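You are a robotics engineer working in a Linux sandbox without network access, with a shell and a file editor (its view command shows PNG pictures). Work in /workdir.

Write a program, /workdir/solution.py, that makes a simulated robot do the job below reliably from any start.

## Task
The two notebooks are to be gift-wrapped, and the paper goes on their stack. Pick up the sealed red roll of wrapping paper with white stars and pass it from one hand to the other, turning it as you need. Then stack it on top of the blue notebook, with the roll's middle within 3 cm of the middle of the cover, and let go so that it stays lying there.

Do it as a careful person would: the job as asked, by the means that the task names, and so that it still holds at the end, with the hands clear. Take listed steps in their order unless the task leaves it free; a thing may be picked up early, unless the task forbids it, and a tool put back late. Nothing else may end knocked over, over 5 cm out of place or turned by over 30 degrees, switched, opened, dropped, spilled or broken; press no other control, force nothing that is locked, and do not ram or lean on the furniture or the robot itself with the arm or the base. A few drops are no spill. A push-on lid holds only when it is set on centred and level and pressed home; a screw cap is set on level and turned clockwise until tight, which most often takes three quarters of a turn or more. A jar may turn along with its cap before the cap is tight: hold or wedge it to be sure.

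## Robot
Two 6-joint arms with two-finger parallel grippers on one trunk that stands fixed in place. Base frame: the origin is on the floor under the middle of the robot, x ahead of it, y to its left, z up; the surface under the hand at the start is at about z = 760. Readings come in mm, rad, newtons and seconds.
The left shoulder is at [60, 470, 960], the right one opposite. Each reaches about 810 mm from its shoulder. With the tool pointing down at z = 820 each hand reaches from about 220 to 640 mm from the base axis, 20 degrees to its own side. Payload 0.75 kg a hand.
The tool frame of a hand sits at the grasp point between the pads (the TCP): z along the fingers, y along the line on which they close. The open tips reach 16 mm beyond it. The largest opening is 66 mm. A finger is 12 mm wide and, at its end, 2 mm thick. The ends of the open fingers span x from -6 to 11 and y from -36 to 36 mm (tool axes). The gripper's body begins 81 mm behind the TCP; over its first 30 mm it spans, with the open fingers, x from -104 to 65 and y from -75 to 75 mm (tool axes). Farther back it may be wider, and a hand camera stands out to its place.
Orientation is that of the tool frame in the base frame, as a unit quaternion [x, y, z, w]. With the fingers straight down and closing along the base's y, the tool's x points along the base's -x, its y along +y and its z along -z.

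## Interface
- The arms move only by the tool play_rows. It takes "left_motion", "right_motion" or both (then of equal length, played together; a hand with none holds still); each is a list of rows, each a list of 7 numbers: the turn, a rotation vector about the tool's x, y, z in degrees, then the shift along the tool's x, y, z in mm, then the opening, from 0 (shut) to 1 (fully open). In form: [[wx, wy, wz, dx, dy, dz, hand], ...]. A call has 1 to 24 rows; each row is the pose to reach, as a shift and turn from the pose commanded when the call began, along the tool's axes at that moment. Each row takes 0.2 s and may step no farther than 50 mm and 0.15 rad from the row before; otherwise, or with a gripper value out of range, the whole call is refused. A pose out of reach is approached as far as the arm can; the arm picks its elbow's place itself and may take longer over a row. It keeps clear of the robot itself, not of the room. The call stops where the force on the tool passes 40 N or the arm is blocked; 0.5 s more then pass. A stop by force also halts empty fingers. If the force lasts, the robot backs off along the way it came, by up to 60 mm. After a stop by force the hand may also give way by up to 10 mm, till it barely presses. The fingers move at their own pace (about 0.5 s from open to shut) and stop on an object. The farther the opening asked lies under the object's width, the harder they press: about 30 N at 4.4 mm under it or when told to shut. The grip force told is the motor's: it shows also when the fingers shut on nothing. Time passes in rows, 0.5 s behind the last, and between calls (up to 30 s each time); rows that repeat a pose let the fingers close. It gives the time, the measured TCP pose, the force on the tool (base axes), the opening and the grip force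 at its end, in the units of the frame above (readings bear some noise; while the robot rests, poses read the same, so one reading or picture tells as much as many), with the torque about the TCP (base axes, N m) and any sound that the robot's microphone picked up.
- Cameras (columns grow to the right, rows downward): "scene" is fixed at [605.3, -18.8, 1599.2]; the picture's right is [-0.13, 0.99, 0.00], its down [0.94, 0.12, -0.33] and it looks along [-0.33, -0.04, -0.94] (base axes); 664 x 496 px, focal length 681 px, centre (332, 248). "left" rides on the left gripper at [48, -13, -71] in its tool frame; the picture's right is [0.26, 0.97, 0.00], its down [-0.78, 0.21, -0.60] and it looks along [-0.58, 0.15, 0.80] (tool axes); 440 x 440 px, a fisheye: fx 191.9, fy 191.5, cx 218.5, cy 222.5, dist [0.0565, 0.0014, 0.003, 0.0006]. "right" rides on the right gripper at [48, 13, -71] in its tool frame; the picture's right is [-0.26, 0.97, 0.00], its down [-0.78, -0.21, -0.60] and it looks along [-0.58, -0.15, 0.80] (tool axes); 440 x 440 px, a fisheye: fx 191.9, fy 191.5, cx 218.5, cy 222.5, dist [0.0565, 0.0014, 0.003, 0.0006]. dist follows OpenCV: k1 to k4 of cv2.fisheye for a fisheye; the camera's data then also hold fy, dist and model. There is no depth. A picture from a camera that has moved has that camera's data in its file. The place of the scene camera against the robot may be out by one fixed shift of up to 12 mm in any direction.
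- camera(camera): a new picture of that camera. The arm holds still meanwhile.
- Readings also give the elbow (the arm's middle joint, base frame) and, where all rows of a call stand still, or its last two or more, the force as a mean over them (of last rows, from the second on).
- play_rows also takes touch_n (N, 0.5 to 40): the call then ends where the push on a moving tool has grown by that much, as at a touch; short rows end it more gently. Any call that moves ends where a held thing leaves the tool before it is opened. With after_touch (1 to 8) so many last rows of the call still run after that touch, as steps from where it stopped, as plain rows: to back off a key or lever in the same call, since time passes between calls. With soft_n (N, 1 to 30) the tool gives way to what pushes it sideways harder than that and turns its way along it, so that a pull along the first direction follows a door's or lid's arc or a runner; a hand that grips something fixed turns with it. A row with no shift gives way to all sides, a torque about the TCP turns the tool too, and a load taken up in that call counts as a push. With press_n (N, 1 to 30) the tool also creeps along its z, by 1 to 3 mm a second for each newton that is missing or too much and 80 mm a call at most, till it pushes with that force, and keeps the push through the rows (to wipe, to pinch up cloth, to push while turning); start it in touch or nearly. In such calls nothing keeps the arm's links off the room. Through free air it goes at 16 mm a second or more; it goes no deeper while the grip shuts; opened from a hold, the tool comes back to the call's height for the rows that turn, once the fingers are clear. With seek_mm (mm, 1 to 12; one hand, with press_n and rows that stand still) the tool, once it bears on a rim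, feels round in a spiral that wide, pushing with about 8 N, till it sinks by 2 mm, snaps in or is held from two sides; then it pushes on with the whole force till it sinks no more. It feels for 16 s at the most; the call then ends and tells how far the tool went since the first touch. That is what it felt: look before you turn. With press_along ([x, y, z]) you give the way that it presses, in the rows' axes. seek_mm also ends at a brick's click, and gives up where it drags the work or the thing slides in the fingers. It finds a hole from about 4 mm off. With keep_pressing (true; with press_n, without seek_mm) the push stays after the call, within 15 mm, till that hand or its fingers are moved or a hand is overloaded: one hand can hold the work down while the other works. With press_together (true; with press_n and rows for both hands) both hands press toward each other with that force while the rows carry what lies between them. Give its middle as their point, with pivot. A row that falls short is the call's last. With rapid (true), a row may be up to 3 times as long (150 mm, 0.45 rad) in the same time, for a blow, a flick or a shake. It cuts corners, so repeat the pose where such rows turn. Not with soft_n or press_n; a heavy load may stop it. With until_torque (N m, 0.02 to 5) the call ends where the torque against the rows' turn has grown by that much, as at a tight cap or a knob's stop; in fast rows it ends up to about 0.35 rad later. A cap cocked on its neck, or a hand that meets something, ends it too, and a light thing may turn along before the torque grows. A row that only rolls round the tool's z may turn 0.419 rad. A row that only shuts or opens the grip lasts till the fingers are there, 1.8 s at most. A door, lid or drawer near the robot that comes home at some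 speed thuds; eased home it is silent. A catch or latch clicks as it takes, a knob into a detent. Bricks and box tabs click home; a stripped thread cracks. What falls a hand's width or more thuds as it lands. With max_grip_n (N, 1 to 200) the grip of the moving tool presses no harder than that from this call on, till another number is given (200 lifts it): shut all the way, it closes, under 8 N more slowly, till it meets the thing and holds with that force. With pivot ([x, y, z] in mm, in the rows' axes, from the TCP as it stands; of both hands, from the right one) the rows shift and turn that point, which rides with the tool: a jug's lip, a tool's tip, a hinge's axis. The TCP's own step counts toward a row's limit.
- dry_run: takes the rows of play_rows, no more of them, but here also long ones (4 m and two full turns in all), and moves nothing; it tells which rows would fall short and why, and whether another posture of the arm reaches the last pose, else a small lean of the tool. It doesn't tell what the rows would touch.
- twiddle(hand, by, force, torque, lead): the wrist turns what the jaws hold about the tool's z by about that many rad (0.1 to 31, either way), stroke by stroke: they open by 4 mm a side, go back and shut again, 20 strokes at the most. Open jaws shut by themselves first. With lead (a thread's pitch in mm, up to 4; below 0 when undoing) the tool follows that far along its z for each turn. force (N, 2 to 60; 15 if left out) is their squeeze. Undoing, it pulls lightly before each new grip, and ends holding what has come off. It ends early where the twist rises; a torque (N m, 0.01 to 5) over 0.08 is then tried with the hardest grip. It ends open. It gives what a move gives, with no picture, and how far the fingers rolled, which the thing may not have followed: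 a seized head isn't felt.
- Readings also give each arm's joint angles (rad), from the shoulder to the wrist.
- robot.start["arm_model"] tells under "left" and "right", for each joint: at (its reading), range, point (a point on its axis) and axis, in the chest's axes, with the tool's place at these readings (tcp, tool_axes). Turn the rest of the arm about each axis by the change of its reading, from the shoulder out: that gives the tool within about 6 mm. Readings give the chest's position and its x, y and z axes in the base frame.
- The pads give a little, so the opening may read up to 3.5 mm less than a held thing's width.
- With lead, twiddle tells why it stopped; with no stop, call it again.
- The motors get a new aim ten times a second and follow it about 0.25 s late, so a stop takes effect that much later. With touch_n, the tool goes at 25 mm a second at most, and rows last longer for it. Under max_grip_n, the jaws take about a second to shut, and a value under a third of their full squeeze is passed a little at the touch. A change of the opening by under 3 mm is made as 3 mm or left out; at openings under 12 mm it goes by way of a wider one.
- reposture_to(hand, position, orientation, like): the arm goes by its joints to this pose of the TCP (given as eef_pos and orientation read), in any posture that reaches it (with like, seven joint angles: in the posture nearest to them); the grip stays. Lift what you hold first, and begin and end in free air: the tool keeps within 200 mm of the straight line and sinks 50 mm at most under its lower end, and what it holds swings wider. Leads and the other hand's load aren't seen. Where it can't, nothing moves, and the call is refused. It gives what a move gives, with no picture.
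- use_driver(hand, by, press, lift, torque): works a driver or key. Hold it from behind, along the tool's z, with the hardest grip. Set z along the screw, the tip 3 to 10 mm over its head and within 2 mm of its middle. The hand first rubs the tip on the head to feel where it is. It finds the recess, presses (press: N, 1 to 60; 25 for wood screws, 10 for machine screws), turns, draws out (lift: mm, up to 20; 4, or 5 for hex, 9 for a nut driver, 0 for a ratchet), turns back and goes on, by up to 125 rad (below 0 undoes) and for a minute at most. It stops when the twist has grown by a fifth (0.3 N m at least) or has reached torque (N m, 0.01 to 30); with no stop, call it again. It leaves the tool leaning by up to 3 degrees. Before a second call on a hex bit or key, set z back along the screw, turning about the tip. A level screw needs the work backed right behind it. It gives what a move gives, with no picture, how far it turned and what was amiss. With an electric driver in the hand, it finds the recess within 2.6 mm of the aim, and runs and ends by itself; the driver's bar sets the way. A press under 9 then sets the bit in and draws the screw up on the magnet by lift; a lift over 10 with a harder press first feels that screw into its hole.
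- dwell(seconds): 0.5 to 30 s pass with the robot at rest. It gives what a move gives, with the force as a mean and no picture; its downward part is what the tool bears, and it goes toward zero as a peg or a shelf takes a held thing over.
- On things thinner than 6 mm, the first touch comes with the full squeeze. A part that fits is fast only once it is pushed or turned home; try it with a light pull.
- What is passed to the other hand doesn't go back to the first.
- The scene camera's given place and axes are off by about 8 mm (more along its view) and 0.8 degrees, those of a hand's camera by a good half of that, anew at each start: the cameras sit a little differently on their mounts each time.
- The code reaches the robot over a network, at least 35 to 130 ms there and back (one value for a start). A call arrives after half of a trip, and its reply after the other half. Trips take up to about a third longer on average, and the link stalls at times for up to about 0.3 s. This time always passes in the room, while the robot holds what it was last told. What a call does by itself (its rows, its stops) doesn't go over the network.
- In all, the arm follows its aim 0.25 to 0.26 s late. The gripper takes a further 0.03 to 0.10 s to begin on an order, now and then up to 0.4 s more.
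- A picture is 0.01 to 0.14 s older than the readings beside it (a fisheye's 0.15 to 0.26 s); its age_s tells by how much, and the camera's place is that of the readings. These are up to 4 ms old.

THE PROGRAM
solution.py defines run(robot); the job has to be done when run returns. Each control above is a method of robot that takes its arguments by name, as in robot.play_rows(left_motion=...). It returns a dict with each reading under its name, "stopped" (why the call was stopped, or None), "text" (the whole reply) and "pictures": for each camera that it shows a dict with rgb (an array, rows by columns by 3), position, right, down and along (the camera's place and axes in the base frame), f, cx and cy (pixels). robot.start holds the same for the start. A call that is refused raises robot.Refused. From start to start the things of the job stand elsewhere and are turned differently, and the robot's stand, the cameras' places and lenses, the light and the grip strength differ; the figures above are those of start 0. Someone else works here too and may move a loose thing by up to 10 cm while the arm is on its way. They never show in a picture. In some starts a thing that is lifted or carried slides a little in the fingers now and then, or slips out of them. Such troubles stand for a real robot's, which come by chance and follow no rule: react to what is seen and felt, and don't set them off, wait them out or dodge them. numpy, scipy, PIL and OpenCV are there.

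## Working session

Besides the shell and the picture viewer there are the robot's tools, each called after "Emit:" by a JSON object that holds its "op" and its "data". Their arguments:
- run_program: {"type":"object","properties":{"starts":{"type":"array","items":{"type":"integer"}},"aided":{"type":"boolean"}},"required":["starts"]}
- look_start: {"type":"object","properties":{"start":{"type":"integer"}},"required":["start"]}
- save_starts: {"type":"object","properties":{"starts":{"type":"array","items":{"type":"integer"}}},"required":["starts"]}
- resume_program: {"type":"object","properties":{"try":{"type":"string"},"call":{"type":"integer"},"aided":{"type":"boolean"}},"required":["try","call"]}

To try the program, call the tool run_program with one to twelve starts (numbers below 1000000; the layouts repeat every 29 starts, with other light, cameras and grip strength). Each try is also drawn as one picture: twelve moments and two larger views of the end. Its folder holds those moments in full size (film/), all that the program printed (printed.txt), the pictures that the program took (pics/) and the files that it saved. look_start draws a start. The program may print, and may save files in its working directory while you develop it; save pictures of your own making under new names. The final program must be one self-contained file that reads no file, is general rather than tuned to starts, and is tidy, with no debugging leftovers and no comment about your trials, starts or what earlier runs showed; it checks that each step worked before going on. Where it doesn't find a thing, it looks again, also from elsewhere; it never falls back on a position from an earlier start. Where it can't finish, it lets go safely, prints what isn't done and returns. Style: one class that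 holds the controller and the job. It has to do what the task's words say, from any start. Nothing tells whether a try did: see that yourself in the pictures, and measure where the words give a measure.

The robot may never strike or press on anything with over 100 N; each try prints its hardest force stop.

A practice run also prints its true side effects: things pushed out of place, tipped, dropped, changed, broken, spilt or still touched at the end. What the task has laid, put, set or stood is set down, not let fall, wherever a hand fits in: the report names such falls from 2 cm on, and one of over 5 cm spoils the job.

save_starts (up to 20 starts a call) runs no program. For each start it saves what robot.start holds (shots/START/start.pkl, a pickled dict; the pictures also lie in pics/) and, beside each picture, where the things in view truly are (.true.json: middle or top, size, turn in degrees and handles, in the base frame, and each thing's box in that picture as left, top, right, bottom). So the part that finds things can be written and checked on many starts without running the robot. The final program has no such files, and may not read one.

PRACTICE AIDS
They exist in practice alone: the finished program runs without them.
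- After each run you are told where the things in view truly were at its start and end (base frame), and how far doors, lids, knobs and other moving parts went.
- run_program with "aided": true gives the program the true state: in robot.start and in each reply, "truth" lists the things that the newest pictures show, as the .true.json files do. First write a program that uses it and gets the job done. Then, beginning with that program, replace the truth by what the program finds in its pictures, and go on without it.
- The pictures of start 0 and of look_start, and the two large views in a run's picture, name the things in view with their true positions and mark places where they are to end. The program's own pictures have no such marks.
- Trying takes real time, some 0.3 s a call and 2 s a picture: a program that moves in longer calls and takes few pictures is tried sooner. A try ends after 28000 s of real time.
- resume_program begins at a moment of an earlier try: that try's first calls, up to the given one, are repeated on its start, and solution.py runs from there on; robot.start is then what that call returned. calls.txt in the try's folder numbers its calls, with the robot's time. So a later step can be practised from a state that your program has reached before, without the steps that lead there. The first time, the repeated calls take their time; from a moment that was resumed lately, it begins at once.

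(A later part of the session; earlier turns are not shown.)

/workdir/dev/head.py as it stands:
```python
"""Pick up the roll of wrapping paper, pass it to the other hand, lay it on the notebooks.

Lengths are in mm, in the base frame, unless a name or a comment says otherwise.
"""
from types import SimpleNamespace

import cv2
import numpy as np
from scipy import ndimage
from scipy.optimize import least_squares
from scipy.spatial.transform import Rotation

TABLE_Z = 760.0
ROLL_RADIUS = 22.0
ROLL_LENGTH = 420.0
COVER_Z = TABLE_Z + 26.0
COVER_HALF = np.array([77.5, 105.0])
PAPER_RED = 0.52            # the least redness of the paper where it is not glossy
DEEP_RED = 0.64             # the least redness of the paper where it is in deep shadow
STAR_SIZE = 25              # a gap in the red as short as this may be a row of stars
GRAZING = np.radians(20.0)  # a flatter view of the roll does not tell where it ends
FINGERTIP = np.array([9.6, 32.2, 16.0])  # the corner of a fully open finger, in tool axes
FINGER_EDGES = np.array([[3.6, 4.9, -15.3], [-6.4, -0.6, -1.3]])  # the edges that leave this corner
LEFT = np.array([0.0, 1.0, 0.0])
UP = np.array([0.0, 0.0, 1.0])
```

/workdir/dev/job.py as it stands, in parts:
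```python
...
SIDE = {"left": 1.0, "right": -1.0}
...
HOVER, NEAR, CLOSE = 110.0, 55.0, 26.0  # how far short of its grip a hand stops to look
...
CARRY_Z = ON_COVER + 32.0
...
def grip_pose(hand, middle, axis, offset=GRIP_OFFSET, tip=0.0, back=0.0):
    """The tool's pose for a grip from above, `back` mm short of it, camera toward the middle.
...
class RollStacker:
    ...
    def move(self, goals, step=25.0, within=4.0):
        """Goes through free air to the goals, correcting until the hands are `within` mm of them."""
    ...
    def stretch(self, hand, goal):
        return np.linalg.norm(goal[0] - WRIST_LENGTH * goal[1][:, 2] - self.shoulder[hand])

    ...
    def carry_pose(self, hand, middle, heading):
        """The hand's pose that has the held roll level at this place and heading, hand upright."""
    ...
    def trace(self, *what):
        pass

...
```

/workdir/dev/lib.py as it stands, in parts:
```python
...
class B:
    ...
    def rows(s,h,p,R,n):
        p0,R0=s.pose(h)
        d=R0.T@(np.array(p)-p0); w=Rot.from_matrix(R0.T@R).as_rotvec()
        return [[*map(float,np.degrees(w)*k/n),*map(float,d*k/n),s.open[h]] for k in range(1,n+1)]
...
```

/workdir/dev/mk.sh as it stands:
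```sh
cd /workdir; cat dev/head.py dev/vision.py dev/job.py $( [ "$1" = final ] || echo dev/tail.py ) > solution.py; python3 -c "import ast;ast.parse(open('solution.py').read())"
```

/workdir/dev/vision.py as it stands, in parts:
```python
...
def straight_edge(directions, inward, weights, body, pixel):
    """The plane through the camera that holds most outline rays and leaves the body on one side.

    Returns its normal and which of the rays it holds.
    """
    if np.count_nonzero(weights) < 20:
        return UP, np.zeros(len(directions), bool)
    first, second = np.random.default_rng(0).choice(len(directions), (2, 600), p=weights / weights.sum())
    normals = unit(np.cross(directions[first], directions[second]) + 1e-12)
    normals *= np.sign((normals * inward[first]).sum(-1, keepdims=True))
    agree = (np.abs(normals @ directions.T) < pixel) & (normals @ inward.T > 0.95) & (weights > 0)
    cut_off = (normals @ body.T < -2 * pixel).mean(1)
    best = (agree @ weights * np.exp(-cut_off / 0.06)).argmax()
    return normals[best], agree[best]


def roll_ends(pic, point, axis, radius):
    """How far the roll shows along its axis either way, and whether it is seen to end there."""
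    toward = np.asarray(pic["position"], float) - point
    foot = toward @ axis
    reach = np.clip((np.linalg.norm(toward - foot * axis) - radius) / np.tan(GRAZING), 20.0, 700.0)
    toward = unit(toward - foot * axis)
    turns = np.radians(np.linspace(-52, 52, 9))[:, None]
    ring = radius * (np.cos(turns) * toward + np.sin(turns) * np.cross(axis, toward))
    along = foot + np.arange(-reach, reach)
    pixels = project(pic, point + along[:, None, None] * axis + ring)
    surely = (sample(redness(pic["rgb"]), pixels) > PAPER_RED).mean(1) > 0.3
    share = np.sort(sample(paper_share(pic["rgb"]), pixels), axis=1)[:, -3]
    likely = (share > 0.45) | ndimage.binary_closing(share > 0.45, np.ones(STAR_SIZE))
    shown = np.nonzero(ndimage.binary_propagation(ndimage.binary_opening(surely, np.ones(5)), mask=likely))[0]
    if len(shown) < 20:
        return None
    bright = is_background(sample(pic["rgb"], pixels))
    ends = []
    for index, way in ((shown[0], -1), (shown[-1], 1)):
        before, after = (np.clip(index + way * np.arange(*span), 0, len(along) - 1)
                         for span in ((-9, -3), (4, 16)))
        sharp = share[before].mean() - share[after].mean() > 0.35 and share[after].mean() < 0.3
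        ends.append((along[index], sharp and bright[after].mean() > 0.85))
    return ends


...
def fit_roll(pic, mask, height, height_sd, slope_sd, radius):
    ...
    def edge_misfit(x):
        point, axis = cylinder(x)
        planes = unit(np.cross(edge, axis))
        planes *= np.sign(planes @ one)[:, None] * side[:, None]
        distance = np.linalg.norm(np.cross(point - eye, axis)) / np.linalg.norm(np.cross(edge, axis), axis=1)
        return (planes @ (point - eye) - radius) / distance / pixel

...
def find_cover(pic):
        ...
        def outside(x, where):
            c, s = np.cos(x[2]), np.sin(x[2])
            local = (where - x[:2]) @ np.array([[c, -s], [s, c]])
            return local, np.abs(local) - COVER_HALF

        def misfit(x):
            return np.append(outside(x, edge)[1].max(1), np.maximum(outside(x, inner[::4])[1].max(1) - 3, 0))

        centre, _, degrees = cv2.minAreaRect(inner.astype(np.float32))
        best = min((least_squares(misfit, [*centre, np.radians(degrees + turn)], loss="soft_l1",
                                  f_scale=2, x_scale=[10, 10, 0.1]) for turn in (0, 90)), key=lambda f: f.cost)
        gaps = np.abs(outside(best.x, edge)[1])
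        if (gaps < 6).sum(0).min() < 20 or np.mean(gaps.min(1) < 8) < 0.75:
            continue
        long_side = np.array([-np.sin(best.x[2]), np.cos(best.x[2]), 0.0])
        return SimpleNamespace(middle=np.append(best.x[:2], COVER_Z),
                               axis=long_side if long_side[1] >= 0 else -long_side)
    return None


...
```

```bash
cd /workdir && cat dev/job.py
```

```text
# ---------------------------------------------------------------- poses

SIDE = {"left": 1.0, "right": -1.0}
OTHER = {"left": "right", "right": "left"}
LEAN = 25.0                  # degrees that a hand leans to its own side, so that both fit side by side
STEEP_TIP = 20.0             # degrees of tip from which a grip serves to draw the roll, not to lift it
GRIP_OFFSET = 38.0           # from the roll's middle to each hand's grip
HOVER, NEAR, CLOSE = 110.0, 55.0, 26.0  # how far short of its grip a hand stops to look
WIDEST, NARROW = 66.0, 58.0  # openings: in free air, and between the trunk and the notebooks
TIP_DEPTH = 17.0             # how far the leaning fingers reach below the TCP
WRIST_LENGTH = 200.0         # from the TCP back to the wrist
EASY_REACH, FULL_REACH = 575.0, 598.0  # from the shoulder to the wrist
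CLEAR_OF_TRUNK = 260.0       # the least x at which the hands open fully
ON_TABLE = TABLE_Z + ROLL_RADIUS
ON_COVER = COVER_Z + ROLL_RADIUS
CARRY_Z = ON_COVER + 32.0
ATTEMPTS = 10
JOINTS = [0, 1, 3, 4, 5, 6]
DEAD_BAND = np.array([2.0, 17.0, 6.5, 0.5, 3.5, 1.0]) / 1000  # rad that a joint trails its command


def turn(axis, degrees):
    return Rotation.from_rotvec(np.radians(degrees) * axis).as_matrix()


def level(axis):
    return unit(axis * [1.0, 1.0, 0.0])


def grip_pose(hand, middle, axis, offset=GRIP_OFFSET, tip=0.0, back=0.0):
    """The tool's pose for a grip from above, `back` mm short of it, camera toward the middle.

    `tip` turns the hand about the roll, away from the robot's trunk; a steeply tipped hand
    also keeps its rear finger close to the roll.
    """
    outward = SIDE[hand] * axis
    up = turn(axis, tip) @ unit(UP - axis[2] * axis)
    z = -np.cos(np.radians(LEAN)) * up - np.sin(np.radians(LEAN)) * outward
    x = unit((outward @ z) * z - outward)
    lowest = TIP_DEPTH * np.cos(np.radians(tip)) + (NARROW / 2 + 2) * abs(np.sin(np.radians(tip)))
    raised = max(3.0, (lowest + 1.5 - ROLL_RADIUS) / np.cos(np.radians(tip)))
    ahead = max(tip - STEEP_TIP, 0.0) * 0.4 * np.cross(axis, up)
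    position = middle + offset * outward + raised * up + ahead - back * z
    return position, np.column_stack([x, np.cross(z, x), z])


def degrees_between(a, b):
    return np.degrees(Rotation.from_matrix(a.T @ b).magnitude())


def jacobian(model, angles):
    """The tool's turn and shift for a turn of each of the arm's joints."""
    spin, shift, axes, points = np.eye(3), np.zeros(3), [], []
    for joint, angle in zip(JOINTS, angles):
        axis, point = unit(np.array(model["axis"][joint])), np.array(model["point"][joint])
        axes.append(spin @ axis)
        points.append(spin @ point + shift)
        own = Rotation.from_rotvec(axis * (angle - model["at"][joint])).as_matrix()
        spin, shift = spin @ own, shift + spin @ (point - own @ point)
    return np.hstack([axes, np.cross(axes, spin @ model["tcp"] + shift - np.array(points))]).T


class Setback(Exception):
    """A step did not work out; the job starts again from a fresh look."""


class RollStacker:
    """Moves the arms and does the job."""

    def __init__(self, robot):
        self.robot = robot
        self.state = dict(robot.start)
        self.opening = {"left": 1.0, "right": 1.0}
        chest = np.array(self.state["chest position"], float)
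        self.shoulder = {h: chest + self.state["arm_model"][h]["point"][1] for h in SIDE}
        self.trail = {h: np.zeros(len(JOINTS)) for h in SIDE}
        self.mount_error = {}
        self.radius = ROLL_RADIUS
        self.giver = None
        self.gripped = self.passed = self.laid = False
        self.tip = 0
        self.finger_room = 12.0
        self.regrips_left = 2
        self.cover = None
        self.held = {}
        self.held_slope = 0.0
        self.scene_shift = np.zeros(3)

    # ------------------------------------------------------------ controller

    def pose(self, hand):
        return (np.array(self.state[hand + "_eef_pos"], float),
                Rotation.from_quat(self.state[hand + "_orientation"]).as_matrix())

    def picture(self, camera):
        pic = dict(self.robot.camera(camera=camera)["pictures"][camera])
        if camera in self.mount_error:
            pic["position"] = pic["position"] + self.pose(camera)[1] @ self.mount_error[camera]
        return pic

    def row(self, hand, goal):
        position, axes = self.pose(hand)
        spin = Rotation.from_matrix(axes.T @ goal[1]).as_rotvec(degrees=True)
        return np.append(spin, axes.T @ (goal[0] - position))

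    def play(self, rows):
        motions = {h + "_motion": [[*map(float, row), self.opening[h]] for row in rows[h]] for h in rows}
        self.state.update(self.robot.play_rows(**motions))
        return self.state["stopped"]

    def straight_rows(self, hand, goal, shares):
        """Rows along the line to the goal; joints that turn round are led across their dead band."""
        axes = self.pose(hand)[1]
        whole = self.row(hand, goal)
        twist = np.append(axes @ np.radians(whole[:3]), axes @ whole[3:])
        angles = np.array(self.state[hand + "_joint angles"])[JOINTS]
        before = trail = wanted = self.trail[hand]
        rows = []
        for share, part in zip(shares, np.diff(shares, prepend=0.0)):
            rates = jacobian(self.state["arm_model"][hand], angles)
            travel = np.linalg.lstsq(rates, part * twist, rcond=1e-5)[0]
            angles = angles + travel
            wanted = np.clip(wanted + DEAD_BAND * travel / 0.001, -DEAD_BAND, DEAD_BAND)
            trail = trail + np.clip(wanted - trail, -DEAD_BAND, DEAD_BAND)
            lead = rates @ (trail - before)
            spin = Rotation.from_rotvec(axes.T @ lead[:3]) * Rotation.from_rotvec(share * whole[:3], degrees=True)
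            rows.append(np.append(spin.as_rotvec(degrees=True), share * whole[3:] + axes.T @ lead[3:]))
        self.trail[hand] = trail
        return rows

    def step_to(self, goals, step):
        """One straight move, measured from where the hands are, which takes out their sag."""
        whole = np.array([self.row(h, goal) for h, goal in goals.items()])
        count = np.ceil(max(np.linalg.norm(whole[:, 3:], axis=1).max() / step,
                            np.linalg.norm(whole[:, :3], axis=1).max() / (step / 5), 2))
        shares = np.minimum(np.arange(1, count + 2) / count, 1.0)[:24]
        return self.play({h: self.straight_rows(h, goal, shares) for h, goal in goals.items()})

    def move(self, goals, step=25.0, within=4.0):
        """Goes through free air to the goals, correcting until the hands are `within` mm of them."""
        for _ in range(4):
            stopped = self.step_to(goals, step)
            if stopped:
                raise Setback(f"a move was stopped: {stopped}")
            miss = max(np.linalg.norm(self.pose(h)[0] - goal[0]) for h, goal in goals.items())
            if miss < within:
                return
        if miss > within + 15:
            raise Setback("a hand did not get to where it was sent")

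    def shortfall(self, hand, *goals):
        """Why the hand would not get through these poses; empty if it would."""
        rows = [[*map(float, self.row(hand, goal)), self.opening[hand]] for goal in goals]
        text = self.robot.dry_run(**{hand + "_motion": rows})["text"]
        return text if "fall short" in text else ""

    def stretch(self, hand, goal):
        return np.linalg.norm(goal[0] - WRIST_LENGTH * goal[1][:, 2] - self.shoulder[hand])

    def set_fingers(self, hand, opening):
        self.opening[hand] = opening
        self.play({hand: np.zeros((5, 6))})

    def holds(self, hand):
        return self.opening[hand] == 0 and ROLL_RADIUS < self.state[hand + "_width"] < 2.2 * ROLL_RADIUS

    def check_hold(self, hand):
        if not self.holds(hand):
            raise Setback(f"the roll is not in the {hand} hand")

    def park(self, *hands):
        """Takes empty hands to the sides, out of the scene camera's view of the work."""
        spot = {h: np.array([310.0, SIDE[h] * 330.0, 960.0]) for h in hands}
        self.move({h: grip_pose(h, spot[h], LEFT) for h in hands}, step=30.0, within=30.0)

    def withdraw(self, hand, distance=HOVER):
        """Draws the open fingers up off the roll, then back along the tool."""
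        position, axes = self.pose(hand)
        for back, step in ((0.0, 4.0), (30.0, 8.0), (distance, 25.0)):
            self.step_to({hand: (position + 12.0 * UP - back * axes[:, 2], axes)}, step)

    def lower_to_rest(self, hand):
        """Lowers the held roll in small steps until it sinks no more, then takes the push off.

        The hand ends a little higher, so that the fingertips drag nothing along as they open.
        """
        roll = self.held_roll(hand)
        position, axes = self.pose(hand)
        rest = position[2] - roll.middle[2] + (ON_COVER if self.over_cover(roll.middle) else ON_TABLE)
        if position[2] > rest + 18:
            self.step_to({hand: (np.append(position[:2], rest + 14), axes)}, 5.0)
        push = 0.0
        for _ in range(40):
            height = self.pose(hand)[0][2]
            if not self.holds(hand) or push > (4.5 if height < rest + 12 else 8.0):
                break
            self.step_to({hand: (np.append(position[:2], height - 3), axes)}, 2.0)
            sunk = height - self.pose(hand)[0][2]
            push = push + 3 - sunk if sunk < 1.8 else 0.0
        lowest = self.pose(hand)[0]
        self.play({hand: [np.append(np.zeros(3), axes.T @ UP * push)] * 2})
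        for _ in range(3):
            if self.pose(hand)[0][2] < lowest[2] + 2.0:
                self.step_to({hand: (lowest + 3.5 * UP, axes)}, 2.0)

    def let_go(self, hand):
        self.set_fingers(hand, 1.0 if self.pose(hand)[0][0] > CLEAR_OF_TRUNK - 20 else NARROW / WIDEST)
        self.held.pop(hand, None)
        self.withdraw(hand)

    # ------------------------------------------------------------ looking

    def over_cover(self, point, margin=0.0):
        along = abs((point - self.cover.middle) @ self.cover.axis)
        across = abs((point - self.cover.middle) @ np.cross(self.cover.axis, UP))
        return across < COVER_HALF[0] + margin and along < COVER_HALF[1] + margin

    def align_cameras(self):
        """Finds where the hands' cameras truly sit, from the open fingertips over the table."""
        pics = {h: [] for h in SIDE}
        for x, y, z in ((440.0, 200.0, 980.0), (400.0, 270.0, 950.0), (480.0, 150.0, 950.0), (380.0, 150.0, 950.0)):
            hands = [h for h in SIDE if h not in self.mount_error]
            if not hands:
                return
            self.opening.update(left=1.0, right=1.0)
            self.move({h: grip_pose(h, np.array([x, SIDE[h] * y, z]), LEFT) for h in hands}, within=30.0)
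            for hand in hands:
                pics[hand].append(self.picture(hand))
                error = find_mount_error(pics[hand], *self.pose(hand)) if len(pics[hand]) > 1 else None
                if error is not None:
                    self.mount_error[hand] = error
        self.mount_error = {h: self.mount_error.get(h, np.zeros(3)) for h in SIDE}

    def survey(self):
        """Finds the cover and the lying roll, from the scene camera or else from above by hand."""
        self.park("left", "right")
        roll = cover = None
        for camera in ("scene", "scene", "left", "right"):
            if camera in SIDE:
                lookout = np.array([360.0, 0.0, 980.0])
                self.move({camera: grip_pose(camera, lookout, LEFT)}, within=15.0)
            pic = self.picture(camera)
            if camera in SIDE:
                self.park(camera)
            cover = cover or find_cover(pic)
            self.cover = cover or self.cover
            spread = (1.0, 0.005) if camera == "scene" else (8.0, 0.07)
            if roll is None:
                roll = find_roll(pic, ON_TABLE, *spread)
                raised = cover and find_roll(pic, ON_COVER, *spread)
                if raised and self.over_cover(raised.middle):
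                    roll = raised
            if roll and cover:
                return roll
        raise Setback("the roll is not to be seen" if cover else "the notebook is not to be seen")

    def look_from_hand(self, hand, known, pic=None):
        """The roll as a hand's camera sees it; what it can't tell is taken from `known`."""
        roll = find_roll(pic or self.picture(hand), known.middle[2], 60.0, 0.5, self.radius)
        if roll and not roll.ends:
            shift = np.clip((known.middle - roll.middle) @ roll.axis, -roll.slack - 15, roll.slack + 15)
            roll.middle = roll.middle + shift * roll.axis
        return roll

    def held_roll(self, hand):
        position, axes = self.pose(hand)
        return SimpleNamespace(middle=position + axes @ self.held[hand].middle, axis=axes @ self.held[hand].axis)

    def note_held(self, hand, roll):
        position, axes = self.pose(hand)
        self.held[hand] = SimpleNamespace(middle=axes.T @ (roll.middle - position), axis=axes.T @ roll.axis)

    def look_at_held(self, hand, pic=None):
        """Checks the hold and measures anew how the roll lies in the fingers."""
        self.check_hold(hand)
        roll = self.look_from_hand(hand, self.held_roll(hand), pic)
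        if roll and np.linalg.norm(np.cross(self.pose(hand)[0] - roll.middle, roll.axis)) < ROLL_RADIUS:
            self.note_held(hand, roll)

    def well_seated(self, hand):
        held = self.held[hand]
        depth = held.middle[2] - (held.middle @ held.axis) * held.axis[2]
        return depth < 12.0 and abs(np.degrees(np.arcsin(abs(held.axis[2]))) - LEAN) < 11.0

    def measure_squeeze(self, hand):
        """The tube gives in the grip: finds the radius at which it shows where it was gripped."""
        self.radius = max(self.state[hand + "_width"] / 2 + 0.6, 0.82 * ROLL_RADIUS)
        pic, known = self.picture(hand), self.held_roll(hand)
        seen = find_roll(pic, known.middle[2], 60.0, 0.5, self.radius)
        if seen:
            eye = np.asarray(pic["position"], float)
            was, now = (np.linalg.norm(np.cross(r.middle - eye, r.axis)) for r in (known, seen))
            self.radius *= np.clip(was / now, 0.95, 1.08)
            self.look_at_held(hand, pic)

    def measure_from_scene(self, hand, height):
        """Updates the cover's place and the scene camera's shift; returns the held roll's miss."""
        pic = self.picture("scene")
        self.cover = find_cover(pic) or self.cover
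        held = self.held_roll(hand)
        seen = find_roll(pic, height, 1.0, 0.01, self.radius)
        if seen:
            change = (held.middle - seen.middle - self.scene_shift) * [1.0, 1.0, 0.0]
            if not seen.ends:
                change -= (change @ seen.axis) * seen.axis
            self.scene_shift += change
        return np.linalg.norm((self.cover.middle + self.scene_shift - held.middle)[:2])

    # ------------------------------------------------------------ planning

    def place_heading(self, hand):
        """The roll's direction on the cover, along its spine where that is in reach, and the stretch."""
        headings = [turn(UP, SIDE[hand] * angle) @ self.cover.axis for angle in range(0, 61, 10)]
        middle = self.cover.middle + self.scene_shift + ROLL_RADIUS * UP
        stretches = [self.stretch(hand, grip_pose(hand, middle, h)) for h in headings]
        best = int(np.argmin(np.maximum(stretches, EASY_REACH)))
        return headings[best], stretches[best] + 3 * best

    def choose_giver(self, roll):
        """The hand that picks the roll up: it has to reach the roll, and the other one the cover."""
        def effort(hand):
            picking = self.stretch(hand, grip_pose(hand, roll.middle, roll.axis))
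            return max(min(picking, FULL_REACH), self.place_heading(OTHER[hand])[1])

        if not self.gripped or effort(self.giver) > FULL_REACH + 20:
            self.giver = min(SIDE, key=effort)

    def cramped(self, roll, point):
        """Whether the roll lies so close beside the notebooks that no finger fits in at this point."""
        on_top = any(self.over_cover(roll.middle + along * roll.axis) for along in range(-200, 201, 20))
        return not on_top and self.over_cover(point, ROLL_RADIUS + self.finger_room)

    def free_offset(self, hand, roll, wanted):
        """The place along the lying roll, nearest to the wanted one, where the hand can grip."""
        for offset in sorted(np.arange(-190.0, 191.0, 19.0), key=lambda o: abs(o - wanted - 1)):
            grip = grip_pose(hand, roll.middle, roll.axis, offset)
            if self.stretch(hand, grip) < FULL_REACH and not self.cramped(roll, grip[0]):
                return offset
        raise Setback(f"the {hand} hand can't reach the roll")

    def table_grip(self, hand, roll, offset):
        """The grip on a lying roll, with the hand tipped on as far as it takes to clear the trunk."""
        for tip in range(self.tip, 31, 6):
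            path = [grip_pose(hand, roll.middle - [4.0, 0, 0], roll.axis, offset, tip, back)
                    for back in (HOVER, NEAR, 0)]
            if not self.shortfall(hand, *path):
                break
        else:
            if roll.middle[0] > CLEAR_OF_TRUNK:
                raise Setback(f"the {hand} hand can't reach the roll")
        self.tip = tip
        return dict(offset=offset, tip=tip)

    def passing_grip(self, taker, roll):
        """The grip on a roll in the other hand, at a safe distance from that hand."""
        giver = OTHER[taker]
        giver_at = max(SIDE[taker] * (self.pose(giver)[0] - r.middle) @ r.axis
                       for r in (roll, self.held_roll(giver)))
        if self.regrips_left and (giver_at > 5.0 or not self.well_seated(giver)):
            self.regrips_left -= 1
            raise Setback(f"the roll has slid in the {giver} hand")
        return dict(offset=max(giver_at + 2 * GRIP_OFFSET, 0.0))

    def carry_pose(self, hand, middle, heading):
        """The hand's pose that has the held roll level at this place and heading, hand upright."""
        held = self.held[hand]
        axis = unit(level(heading) + self.held_slope * UP)
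        sideways = unit(np.cross(-UP, held.axis))
        in_tool = np.column_stack([held.axis, sideways, np.cross(held.axis, sideways)])
        flat = unit(np.cross(UP, axis))
        axes = np.column_stack([axis, flat, np.cross(axis, flat)]) @ in_tool.T
        return middle - axes @ held.middle, axes

    # ------------------------------------------------------------ steps of the job

    def look_around(self, hand, roll):
        """Looks for the roll from farther off."""
        for aside in ([25.0, 0.0, 20.0], [50.0, SIDE[hand] * 30.0, 70.0]):
            self.move({hand: grip_pose(hand, roll.middle + aside, roll.axis, back=HOVER)}, within=12.0)
            seen = self.look_from_hand(hand, roll)
            if seen:
                return seen
        raise Setback(f"the {hand} hand's camera does not find the roll")

    def approach(self, hand, roll, choose_grip):
        """Steers the open hand round the roll by its own camera; returns the roll as last seen."""
        back, last_depth = HOVER, -HOVER
        self.move({hand: grip_pose(hand, roll.middle, roll.axis, back=back)}, step=30.0, within=12.0)
        for looks in range(20):
            if OTHER[hand] in self.held:
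                self.check_hold(OTHER[hand])
            seen = self.look_from_hand(hand, roll)
            if seen is None and back < HOVER:
                self.withdraw(hand, HOVER - back)
                back = HOVER
            if back < NEAR:  # from so close the roll's ends show too poorly to steer by
                seen.middle += ((roll.middle - seen.middle) @ seen.axis) * seen.axis
            roll = seen or self.look_around(hand, roll)
            if back >= NEAR:
                style = choose_grip(roll)
            goal = grip_pose(hand, roll.middle, roll.axis, **style)
            position, axes = self.pose(hand)
            along, across, depth = goal[1].T @ (position - goal[0])
            skew = degrees_between(axes, goal[1])
            self.trace(hand, back, roll, along, across, depth, skew)
            ease = np.clip(looks / 8, 1.0, 1.8)
            stalled = depth < min(0.6 * last_depth, -2.5)
            if np.hypot(along, across) > 25 or skew > 10 or (back < NEAR and abs(across) > 13):
                if back < HOVER:
                    self.withdraw(hand, HOVER - back)
                back = HOVER
            elif back == HOVER:
                back = NEAR
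            elif back == NEAR:
                back = CLOSE if abs(across) < 3.5 * ease and abs(along) < 10 and skew < 4 * ease else NEAR
            elif back == CLOSE:
                back = 0.0 if abs(across) < 5.0 * ease else CLOSE
            elif stalled and depth < -14.0:
                self.finger_room += 8.0
                raise Setback(f"something is in the way of the {hand} hand's fingers")
            elif abs(across) < 3.5 * ease and abs(along) < 8 * ease and (stalled or abs(depth) < 2.5 * ease):
                return roll
            last_depth = depth
            goal = grip_pose(hand, roll.middle, roll.axis, back=back, **style)
            if back >= NEAR:
                self.move({hand: goal}, step=20.0, within=4.0)
            else:
                self.step_to({hand: goal}, 6.0)
        raise Setback(f"the {hand} hand did not get lined up with the roll")

    def take(self, hand, roll, choose_grip):
        roll = self.approach(hand, roll, choose_grip)
        self.set_fingers(hand, 0.0)
        self.check_hold(hand)
        self.gripped, self.laid = True, False
        self.note_held(hand, roll)
        self.measure_squeeze(hand)
        self.held_slope = self.held_roll(hand).axis[2]

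    def shift(self, hand, by):
        position, axes = self.pose(hand)
        self.move({hand: (position + by, axes)}, step=10.0, within=6.0)

    def lift(self, hand):
        self.shift(hand, (CARRY_Z - self.held_roll(hand).middle[2]) * UP)
        self.look_at_held(hand)

    def carry(self, hand, place, heading):
        self.move({hand: self.carry_pose(hand, np.append(place[:2], CARRY_Z), heading)}, step=15.0, within=4.0)
        self.look_at_held(hand)

    def pick_up(self, hand, roll, wanted):
        """Lifts the lying roll; one that can't be gripped near its middle is first drawn free."""
        self.radius, self.tip = ROLL_RADIUS, 0
        self.opening[hand] = NARROW / WIDEST
        offset = self.free_offset(hand, roll, wanted)
        self.take(hand, roll, lambda seen: self.table_grip(hand, seen, offset))
        forward = np.cross(level(roll.axis), UP)
        if self.tip > STEEP_TIP:
            draw = 25.0 * forward
        elif abs(offset - wanted) < 20:
            self.lift(hand)
            return
        elif self.cramped(roll, grip_pose(hand, roll.middle, roll.axis, wanted)[0]):
            draw = 25.0 * np.sign((roll.middle - self.cover.middle) @ forward) * forward
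        else:
            draw = SIDE[hand] * (offset - wanted + 15.0) * level(roll.axis)
        self.shift(hand, draw + 2.0 * UP)
        self.let_go(hand)
        raise Setback("the roll had to be drawn to where it can be gripped well")

    def pass_over(self):
        giver, taker = self.giver, OTHER[self.giver]
        self.carry(giver, np.array([max(self.held_roll(giver).middle[0], CLEAR_OF_TRUNK), 0.0]), LEFT)
        self.opening[taker] = 1.0
        self.take(taker, self.held_roll(giver), lambda seen: self.passing_grip(taker, seen))
        self.passed = True
        self.let_go(giver)
        self.park(giver)
        self.look_at_held(taker)

    def lay_on_cover(self, hand):
        """Brings the roll over the cover's middle by the scene camera, sets it down and lets go."""
        self.lift(hand)
        for _ in range(5):
            if self.measure_from_scene(hand, self.held_roll(hand).middle[2]) < 6.0:
                break
            self.carry(hand, self.cover.middle + self.scene_shift, self.place_heading(hand)[0])
        for retries in (2, 1, 0):
            self.lower_to_rest(hand)
            self.check_hold(hand)
            if self.measure_from_scene(hand, ON_COVER) < 12.0 or not retries:
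                break
            self.lift(hand)
            self.carry(hand, self.cover.middle + self.scene_shift, self.place_heading(hand)[0])
        self.let_go(hand)
        self.laid = True

    def free_hands(self):
        """Opens shut or low hands and takes them up; one that holds the roll sets it down first."""
        self.passed = self.passed or all(map(self.holds, SIDE))
        for hand in sorted(SIDE, key=lambda h: (self.holds(h), h != self.giver)):
            if self.holds(hand) and not self.holds(OTHER[hand]):
                self.lower_to_rest(hand)
            if self.opening[hand] == 0 or self.pose(hand)[0][2] < CARRY_Z + 45:
                self.let_go(hand)

    def trace(self, *what):
        pass

    def run(self):
        for attempts_left in range(ATTEMPTS, -1, -1):
            try:
                self.free_hands()
                self.align_cameras()
                roll = self.survey()
                miss = np.linalg.norm((roll.middle - self.cover.middle)[:2])
                if self.laid and miss < (18.0 if attempts_left else 28.0):
                    print(f"Done: the roll lies on the notebook, {miss:.0f} mm from the cover's middle.")
                    return
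                if not attempts_left:
                    break
                if self.passed:
                    self.pick_up(OTHER[self.giver], roll, GRIP_OFFSET / 2)
                else:
                    self.choose_giver(roll)
                    self.pick_up(self.giver, roll, GRIP_OFFSET)
                    self.pass_over()
                self.lay_on_cover(OTHER[self.giver])
            except (Setback, self.robot.Refused) as setback:
                print(f"Looking again: {setback}.")
        passing = "" if self.passed else "has not been passed to the other hand and "
        print(f"Not done: the roll {passing}has not been laid on the middle of the notebook.")


def run(robot):
    RollStacker(robot).run()
```

```bash
cd /workdir && cat dev/tail.py dev/fault.py dev/mkf.sh dev/sum.py; awk 'length>104{print FILENAME": "FNR": "length}' dev/head.py dev/vision.py dev/job.py; python3 -m pyflakes --version; python3 -m flake8 --version
```

```text
import pickle, sys, io
np.set_printoptions(precision=1, suppress=True, linewidth=200)
def _ang(a): return np.array([np.degrees(np.arctan2(-a[0],a[1])),np.degrees(np.arcsin(a[2]))])
class Dev(RollStacker):
    def __init__(s, robot):
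        super().__init__(robot); s.f=open('dev.txt','w'); s.log=[]; s.T=robot.start.get('truth',[])
    def say(s,*a): print('%.1f'%s.state['clock'],*a,file=s.f,flush=True)
    def tr(s):
        for t in s.T:
            if 'roll' in t['name']: return 'T%s y%d t%s'%(np.array(t['centre']).astype(int),t['yaw'],t['tilt'])
        return ''
    def picture(s,c):
        r=s.robot.camera(camera=c); s.T=r.get('truth',[]); pic=dict(r['pictures'][c])
        if c in s.mount_error: pic['position']=pic['position']+s.pose(c)[1]@s.mount_error[c]
        s.log.append(dict(cam=c,pic=pic,truth=s.T,state={k:v for k,v in s.state.items() if k not in('pictures','text','arm_model')},radius=s.radius,fn=[sys._getframe(i).f_code.co_name for i in (1,2,3)]))
        return pic
    def align_cameras(s):
        n=len(s.log); super().align_cameras()
        if len(s.log)>n: print('mount',s.mount_error,len(s.log)-n)
    def trace(s,hand,back,roll,*e): s.say('  take',hand,back,'err',np.array(e),'roll',roll.middle,_ang(roll.axis),roll.ends,s.tr())
    def play(s,rows,**o):
        r=super().play(rows,**o)
        for h in rows: s.say('      play',h,len(rows[h]),np.array(rows[h][-1][3:]),list(o),'->',s.pose(h)[0],'F',np.array(s.state[h+'_wrist_force']),'w',s.state[h+'_width'],s.state[h+'_grip_force'],(r or '')[:90],[l[:150] for l in s.state['text'].splitlines() if 'short' in l or 'sound' in l or 'heard' in l] or '')
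        return r
    def step_to(s,goals,step,**o):
        r=super().step_to(goals,step,**o)
        for h,g in goals.items(): s.say('        miss',h,s.pose(h)[0]-g[0],'%.1f'%degrees_between(s.pose(h)[1],g[1]))
        return r
    def look_at_held(s,h,pic=None):
        try: super().look_at_held(h,pic)
        finally: s.say_held(h)
    def say_held(s,h):
        H=s.held[h]; r=s.held_roll(h)
        foot=H.middle-(H.middle@H.axis)*H.axis
        s.say('  held',h,'off %.1f'%(H.middle@H.axis),'foot',foot,'lean %.1f'%np.degrees(np.arcsin(abs(H.axis[2]))),'w',s.state[h+'_width'],s.state[h+'_grip_force'],'d%.1f'%(2*s.radius),'roll',r.middle,_ang(r.axis),s.tr())
    def measure_from_scene(s,h,z):
        r=super().measure_from_scene(h,z); s.say('  scene cover',s.cover.middle,'shift',s.scene_shift,'off %.1f'%r,s.tr(),[t['centre'] for t in s.T if t['name']=='notebook'][:1]); return r
    def survey(s):
        r=super().survey(); s.say('survey roll',r.middle,_ang(r.axis),r.ends,'cover',s.cover.middle,s.tr(),[t['centre'] for t in s.T if t['name']=='notebook']); return r
    def table_grip(s,*a):
        r=super().table_grip(*a)
        if r['tip']: s.say('grip',a[0],r)
        return r
    def free_hands(s):
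        s.say('FREE'); super().free_hands()
def run(robot):
    d=Dev(robot)
    try: d.run()
    finally: pickle.dump(d.log,open('log.pkl','wb'))


FAULTS=__FAULTS__
class Faulty(Dev):
    def __init__(s, robot):
        super().__init__(robot)
        seed=int(round(sum(s.state['left_eef_pos'])*10+sum(s.state['right_eef_pos'])*70))
        s.rng=np.random.default_rng(seed); s.fault=FAULTS[s.rng.integers(len(FAULTS))]
        print('FAULT',s.fault); s.say('FAULT',s.fault)
    def fire(s,name):
        if s.fault==name:
            s.fault=None; s.say('FIRE',name); return True
    def drop(s,h):
        s.opening[h]=1.0; s.play({h:np.zeros((2,6))}); s.opening[h]=0.0; s.play({h:np.zeros((3,6))})
    def survey(s):
        r=super().survey()
        if s.fire('trunk'):
            h='left' if r.middle[1]>0 else 'right'; s.opening[h]=0.0
            m=r.middle.copy(); m[2]=778
            s.move({h:grip_pose(h,m+[50,0,70],r.axis,0,30)},within=10); s.move({h:grip_pose(h,m+[50,0,0],r.axis,0,30)},within=10,step=10)
            m[0]=228; s.step_to({h:grip_pose(h,m,r.axis,0,30)},12.0); s.withdraw(h); s.opening[h]=1.0
            r=super().survey(); print('pushed to',s.tr())
        if s.fire('move'):
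            h='left' if r.middle[1]>0 else 'right'
            for _ in range(1000):
                a=s.rng.uniform(0,2*np.pi); m=r.middle+100*np.array([np.cos(a),np.sin(a),0]); ax=turn(UP,s.rng.uniform(-20,20))@r.axis
                P=[m+k*ax for k in range(-210,211,10)]
                if min(q[0] for q in P)>215 and not any(s.over_cover(q,30) for q in P) and abs(m[1])>abs(r.middle[1]): break
            s.pick_up(h,r,19.0); s.carry(h,m,ax); s.lower_to_rest(h); s.let_go(h); s.gripped=False; s.radius=22.0; s.scene_shift[:]=0
            super().survey(); print('moved to',s.tr())
        if s.fire('roll'):
            a=s.rng.uniform(0,2*np.pi); d=100*np.array([np.cos(a),np.sin(a),0])
            if r.middle[0]+d[0]<205: d[0]=-d[0]
            r.middle=r.middle+d; r.axis=turn(UP,s.rng.uniform(-15,15))@r.axis; print('offset',d)
        if s.fire('cover'):
            a=s.rng.uniform(0,2*np.pi); d=100*np.array([np.cos(a),np.sin(a),0]); s.cover.middle=s.cover.middle+d; print('offset',d)
        return r
    def carry(s,hand,place,heading):
        if not s.passed and s.fire('drop_giver'):
            s.drop(hand)
        elif s.passed and s.fire('drop_taker'):
            s.drop(hand)
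        elif s.passed and s.fire('drop_way'):
            here=s.held_roll(hand).middle; k=s.rng.uniform(0.25,0.7); print('share',k)
            super().carry(hand,here+k*(place-here),heading); s.drop(hand)
        elif s.passed and s.fire('drop_over'):
            super().carry(hand,place+[s.rng.uniform(-30,30),s.rng.uniform(-30,30),0],heading); s.drop(hand)
        super().carry(hand,place,heading)
    def passing_grip(s,taker,roll):
        if s.fire('drop_pass'): s.drop(OTHER[taker])
        return super().passing_grip(taker,roll)
def run(robot):
    d=Faulty(robot)
    try: d.run()
    finally: pickle.dump(d.log,open('log.pkl','wb'))
cd /workdir; sh dev/mk.sh; sed "s/__FAULTS__/$1/" dev/fault.py >> solution.py; python3 -c "import ast;ast.parse(open('solution.py').read())"
import sys,re,glob
for d in sorted(glob.glob('runs/%s_*'%sys.argv[1]),key=lambda x:int(x.split('start')[1])):
    L=open(d+'/dev.txt').read().splitlines()
    H=[l for l in L if ' held ' in l]
    out=[]; prev=None
    for l in H:
        m=re.search(r'^(\S+) +held (\w)\w+ off (\S+) foot \[(.*?)\] lean (\S+) w (\S+) (\S+)',l)
        f=[float(v) for v in m[4].split()]; cur=(m[2],f[2],float(m[5]))
        if prev is None or cur[0]!=prev[0] or abs(cur[1]-prev[1])>3 or abs(cur[2]-prev[2])>2:
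            out.append('%s:%s o%.0f y%.0f z%.0f l%.0f w%.0f F%.0f'%(m[1],m[2],float(m[3]),f[1],f[2],float(m[5]),float(m[6]),float(m[7]))); prev=cur
    print(d.split('/')[1],'takes',sum(' take ' in l for l in L),[re.search(r"tip': (\d+)",l)[1] for l in L if 'grip' in l and 'tip' in l],' | '.join(out))
    for l in L:
        if 'RECOVER' in l or 'stopped' in l or 'short' in l or 'sound' in l: print('     ',re.sub(r' +',' ',l)[:230])
    S=[l for l in L if 'survey' in l]; Tk=[l for l in L if ' take ' in l]
    g=lambda l:[int(v) for v in re.search(r'T\[(.*?)\]',l)[1].split()] if 'T[' in l else None
    if S and Tk and g(S[0]):
        first=[l for l in Tk if float(l.split()[0])<float(H[0].split()[0])] if H else Tk
        m=max([max(abs(a-b) for a,b in zip(g(S[0]),g(l))) for l in first if g(l)] or [0])
        if m>5: print('      ROLL MOVED',m)
    print('      end:',S[-1].split()[0],'scene',[re.search(r'off (\S+)',l)[1] for l in L if 'scene cover' in l and ' off ' in l])
dev/vision.py: 120: 105
dev/vision.py: 142: 110
dev/vision.py: 191: 109
dev/vision.py: 256: 109
dev/vision.py: 260: 111
dev/job.py: 109: 105
dev/job.py: 128: 114
dev/job.py: 223: 116
dev/job.py: 228: 105
dev/job.py: 269: 113
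dev/job.py: 273: 108
dev/job.py: 314: 105
dev/job.py: 417: 106
dev/job.py: 423: 109
dev/job.py: 451: 111
dev/job.py: 521: 105
python3.13: No module named pyflakes
python3.13: No module named flake8
```

```bash
cd /workdir && cp dev/job.py dev/job_v6.py && cp dev/vision.py dev/vision_v6.py && python3 - <<'EOF'
def sub(path, pairs):
    s=open(path).read()
    for a,b in pairs:
        assert s.count(a)==1,(a,s.count(a))
        s=s.replace(a,b)
    open(path,'w').write(s)
sub('dev/vision.py',[
("""    first, second = np.random.default_rng(0).choice(len(directions), (2, 600), p=weights / weights.sum())
""","""    chances = weights / weights.sum()
    first, second = np.random.default_rng(0).choice(len(directions), (2, 600), p=chances)
"""),
("""    shown = np.nonzero(ndimage.binary_propagation(ndimage.binary_opening(surely, np.ones(5)), mask=likely))[0]
""","""    core = ndimage.binary_opening(surely, np.ones(5))
    shown = np.nonzero(ndimage.binary_propagation(core, mask=likely))[0]
"""),
("""        distance = np.linalg.norm(np.cross(point - eye, axis)) / np.linalg.norm(np.cross(edge, axis), axis=1)
""","""        sines = np.linalg.norm(np.cross(edge, axis), axis=1)
        distance = np.linalg.norm(np.cross(point - eye, axis)) / sines
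"""),
("""            return np.append(outside(x, edge)[1].max(1), np.maximum(outside(x, inner[::4])[1].max(1) - 3, 0))
""","""            spilling = np.maximum(outside(x, inner[::4])[1].max(1) - 3, 0)
            return np.append(outside(x, edge)[1].max(1), spilling)
"""),
("""        best = min((least_squares(misfit, [*centre, np.radians(degrees + turn)], loss="soft_l1",
                                  f_scale=2, x_scale=[10, 10, 0.1]) for turn in (0, 90)), key=lambda f: f.cost)
""","""        fits = [least_squares(misfit, [*centre, np.radians(degrees + quarter)], loss="soft_l1",
                              f_scale=2, x_scale=[10, 10, 0.1]) for quarter in (0, 90)]
        best = min(fits, key=lambda fit: fit.cost)
"""),
])
sub('dev/job.py',[
("""        motions = {h + "_motion": [[*map(float, row), self.opening[h]] for row in rows[h]] for h in rows}
""","""        motions = {h + "_motion": [[*map(float, r), self.opening[h]] for r in rows[h]] for h in rows}
"""),
("""            spin = Rotation.from_rotvec(axes.T @ lead[:3]) * Rotation.from_rotvec(share * whole[:3], degrees=True)
""","""            spin = Rotation.from_rotvec(share * whole[:3], degrees=True)
            spin = Rotation.from_rotvec(axes.T @ lead[:3]) * spin
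"""),
("""        for x, y, z in ((440.0, 200.0, 980.0), (400.0, 270.0, 950.0), (480.0, 150.0, 950.0), (380.0, 150.0, 950.0)):
""","""        for spot in OPEN_SPOTS:
"""),
("""            self.move({h: grip_pose(h, np.array([x, SIDE[h] * y, z]), LEFT) for h in hands}, within=30.0)
""","""            self.move({h: grip_pose(h, spot * [1, SIDE[h], 1], LEFT) for h in hands}, within=30.0)
"""),
("""ATTEMPTS = 10
""","""OPEN_SPOTS = np.array([[440.0, 200.0, 980.0], [400.0, 270.0, 950.0],  # free air over the table
                       [480.0, 150.0, 950.0], [380.0, 150.0, 950.0]])
ATTEMPTS = 10
"""),
("""        return SimpleNamespace(middle=position + axes @ self.held[hand].middle, axis=axes @ self.held[hand].axis)
""","""        held = self.held[hand]
        return SimpleNamespace(middle=position + axes @ held.middle, axis=axes @ held.axis)
"""),
("""        self.held[hand] = SimpleNamespace(middle=axes.T @ (roll.middle - position), axis=axes.T @ roll.axis)
""","""        self.held[hand] = SimpleNamespace(middle=axes.T @ (roll.middle - position),
                                          axis=axes.T @ roll.axis)
"""),
("""        \"\"\"The roll's direction on the cover, along its spine where that is in reach, and the stretch.\"\"\"
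""","""        \"\"\"The roll's direction on the cover (lengthwise, reach allowing) and the arm's stretch.\"\"\"
"""),
("""            self.trace(hand, back, roll, along, across, depth, skew)
""",""),
("""                back = CLOSE if abs(across) < 3.5 * ease and abs(along) < 10 and skew < 4 * ease else NEAR
""","""                lined_up = abs(across) < 3.5 * ease and abs(along) < 10 and skew < 4 * ease
                back = CLOSE if lined_up else NEAR
"""),
("""            elif abs(across) < 3.5 * ease and abs(along) < 8 * ease and (stalled or abs(depth) < 2.5 * ease):
""","""            elif (abs(across) < 3.5 * ease and abs(along) < 8 * ease
                  and (stalled or abs(depth) < 2.5 * ease)):
"""),
("""        self.move({hand: self.carry_pose(hand, np.append(place[:2], CARRY_Z), heading)}, step=15.0, within=4.0)
""","""        self.move({hand: self.carry_pose(hand, np.append(place[:2], CARRY_Z), heading)}, step=15.0)
"""),
("""    def trace(self, *what):
        pass

""",""),
("""                    print(f"Done: the roll lies on the notebook, {miss:.0f} mm from the cover's middle.")
""","""                    print(f"Done: the roll lies on the notebook, {miss:.0f} mm from its middle.")
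"""),
])
EOF
awk 'length>104{print FILENAME": "FNR": "length}' dev/head.py dev/vision.py dev/job.py
sh dev/mk.sh final; python3 - <<'EOF'
import ast,re
s=open('/workdir/solution.py').read(); t=ast.parse(s)
names=[n.id for n in ast.walk(t) if isinstance(n,ast.Name) and isinstance(n.ctx,ast.Load)]
attrs=[n.attr for n in ast.walk(t) if isinstance(n,ast.Attribute) and isinstance(n.ctx,ast.Load)]
for n in t.body:
    if isinstance(n,ast.Assign):
        for x in ast.walk(n.targets[0]):
            if isinstance(x,ast.Name) and x.id not in names: print('unused const',x.id)
    if isinstance(n,ast.FunctionDef) and n.name not in names: print('unused fn',n.name)
    if isinstance(n,ast.ClassDef):
        for m in n.body:
            if isinstance(m,ast.FunctionDef) and m.name not in attrs: print('unused method',m.name)
for n in ast.walk(t):
    if isinstance(n,ast.Attribute) and isinstance(n.ctx,ast.Store) and n.attr not in attrs: print('unread attr',n.attr)
print(len(s.splitlines())); print(re.findall(r'truth|open\(|pickle|trace',s))
EOF
```

```text
unused method __init__
unused fn run
871
[]
```

```bash
cd /workdir && sh dev/mkf.sh "['drop_giver','drop_taker','drop_way','drop_over','drop_pass','roll','cover']" && echo built
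```

```text
built
```

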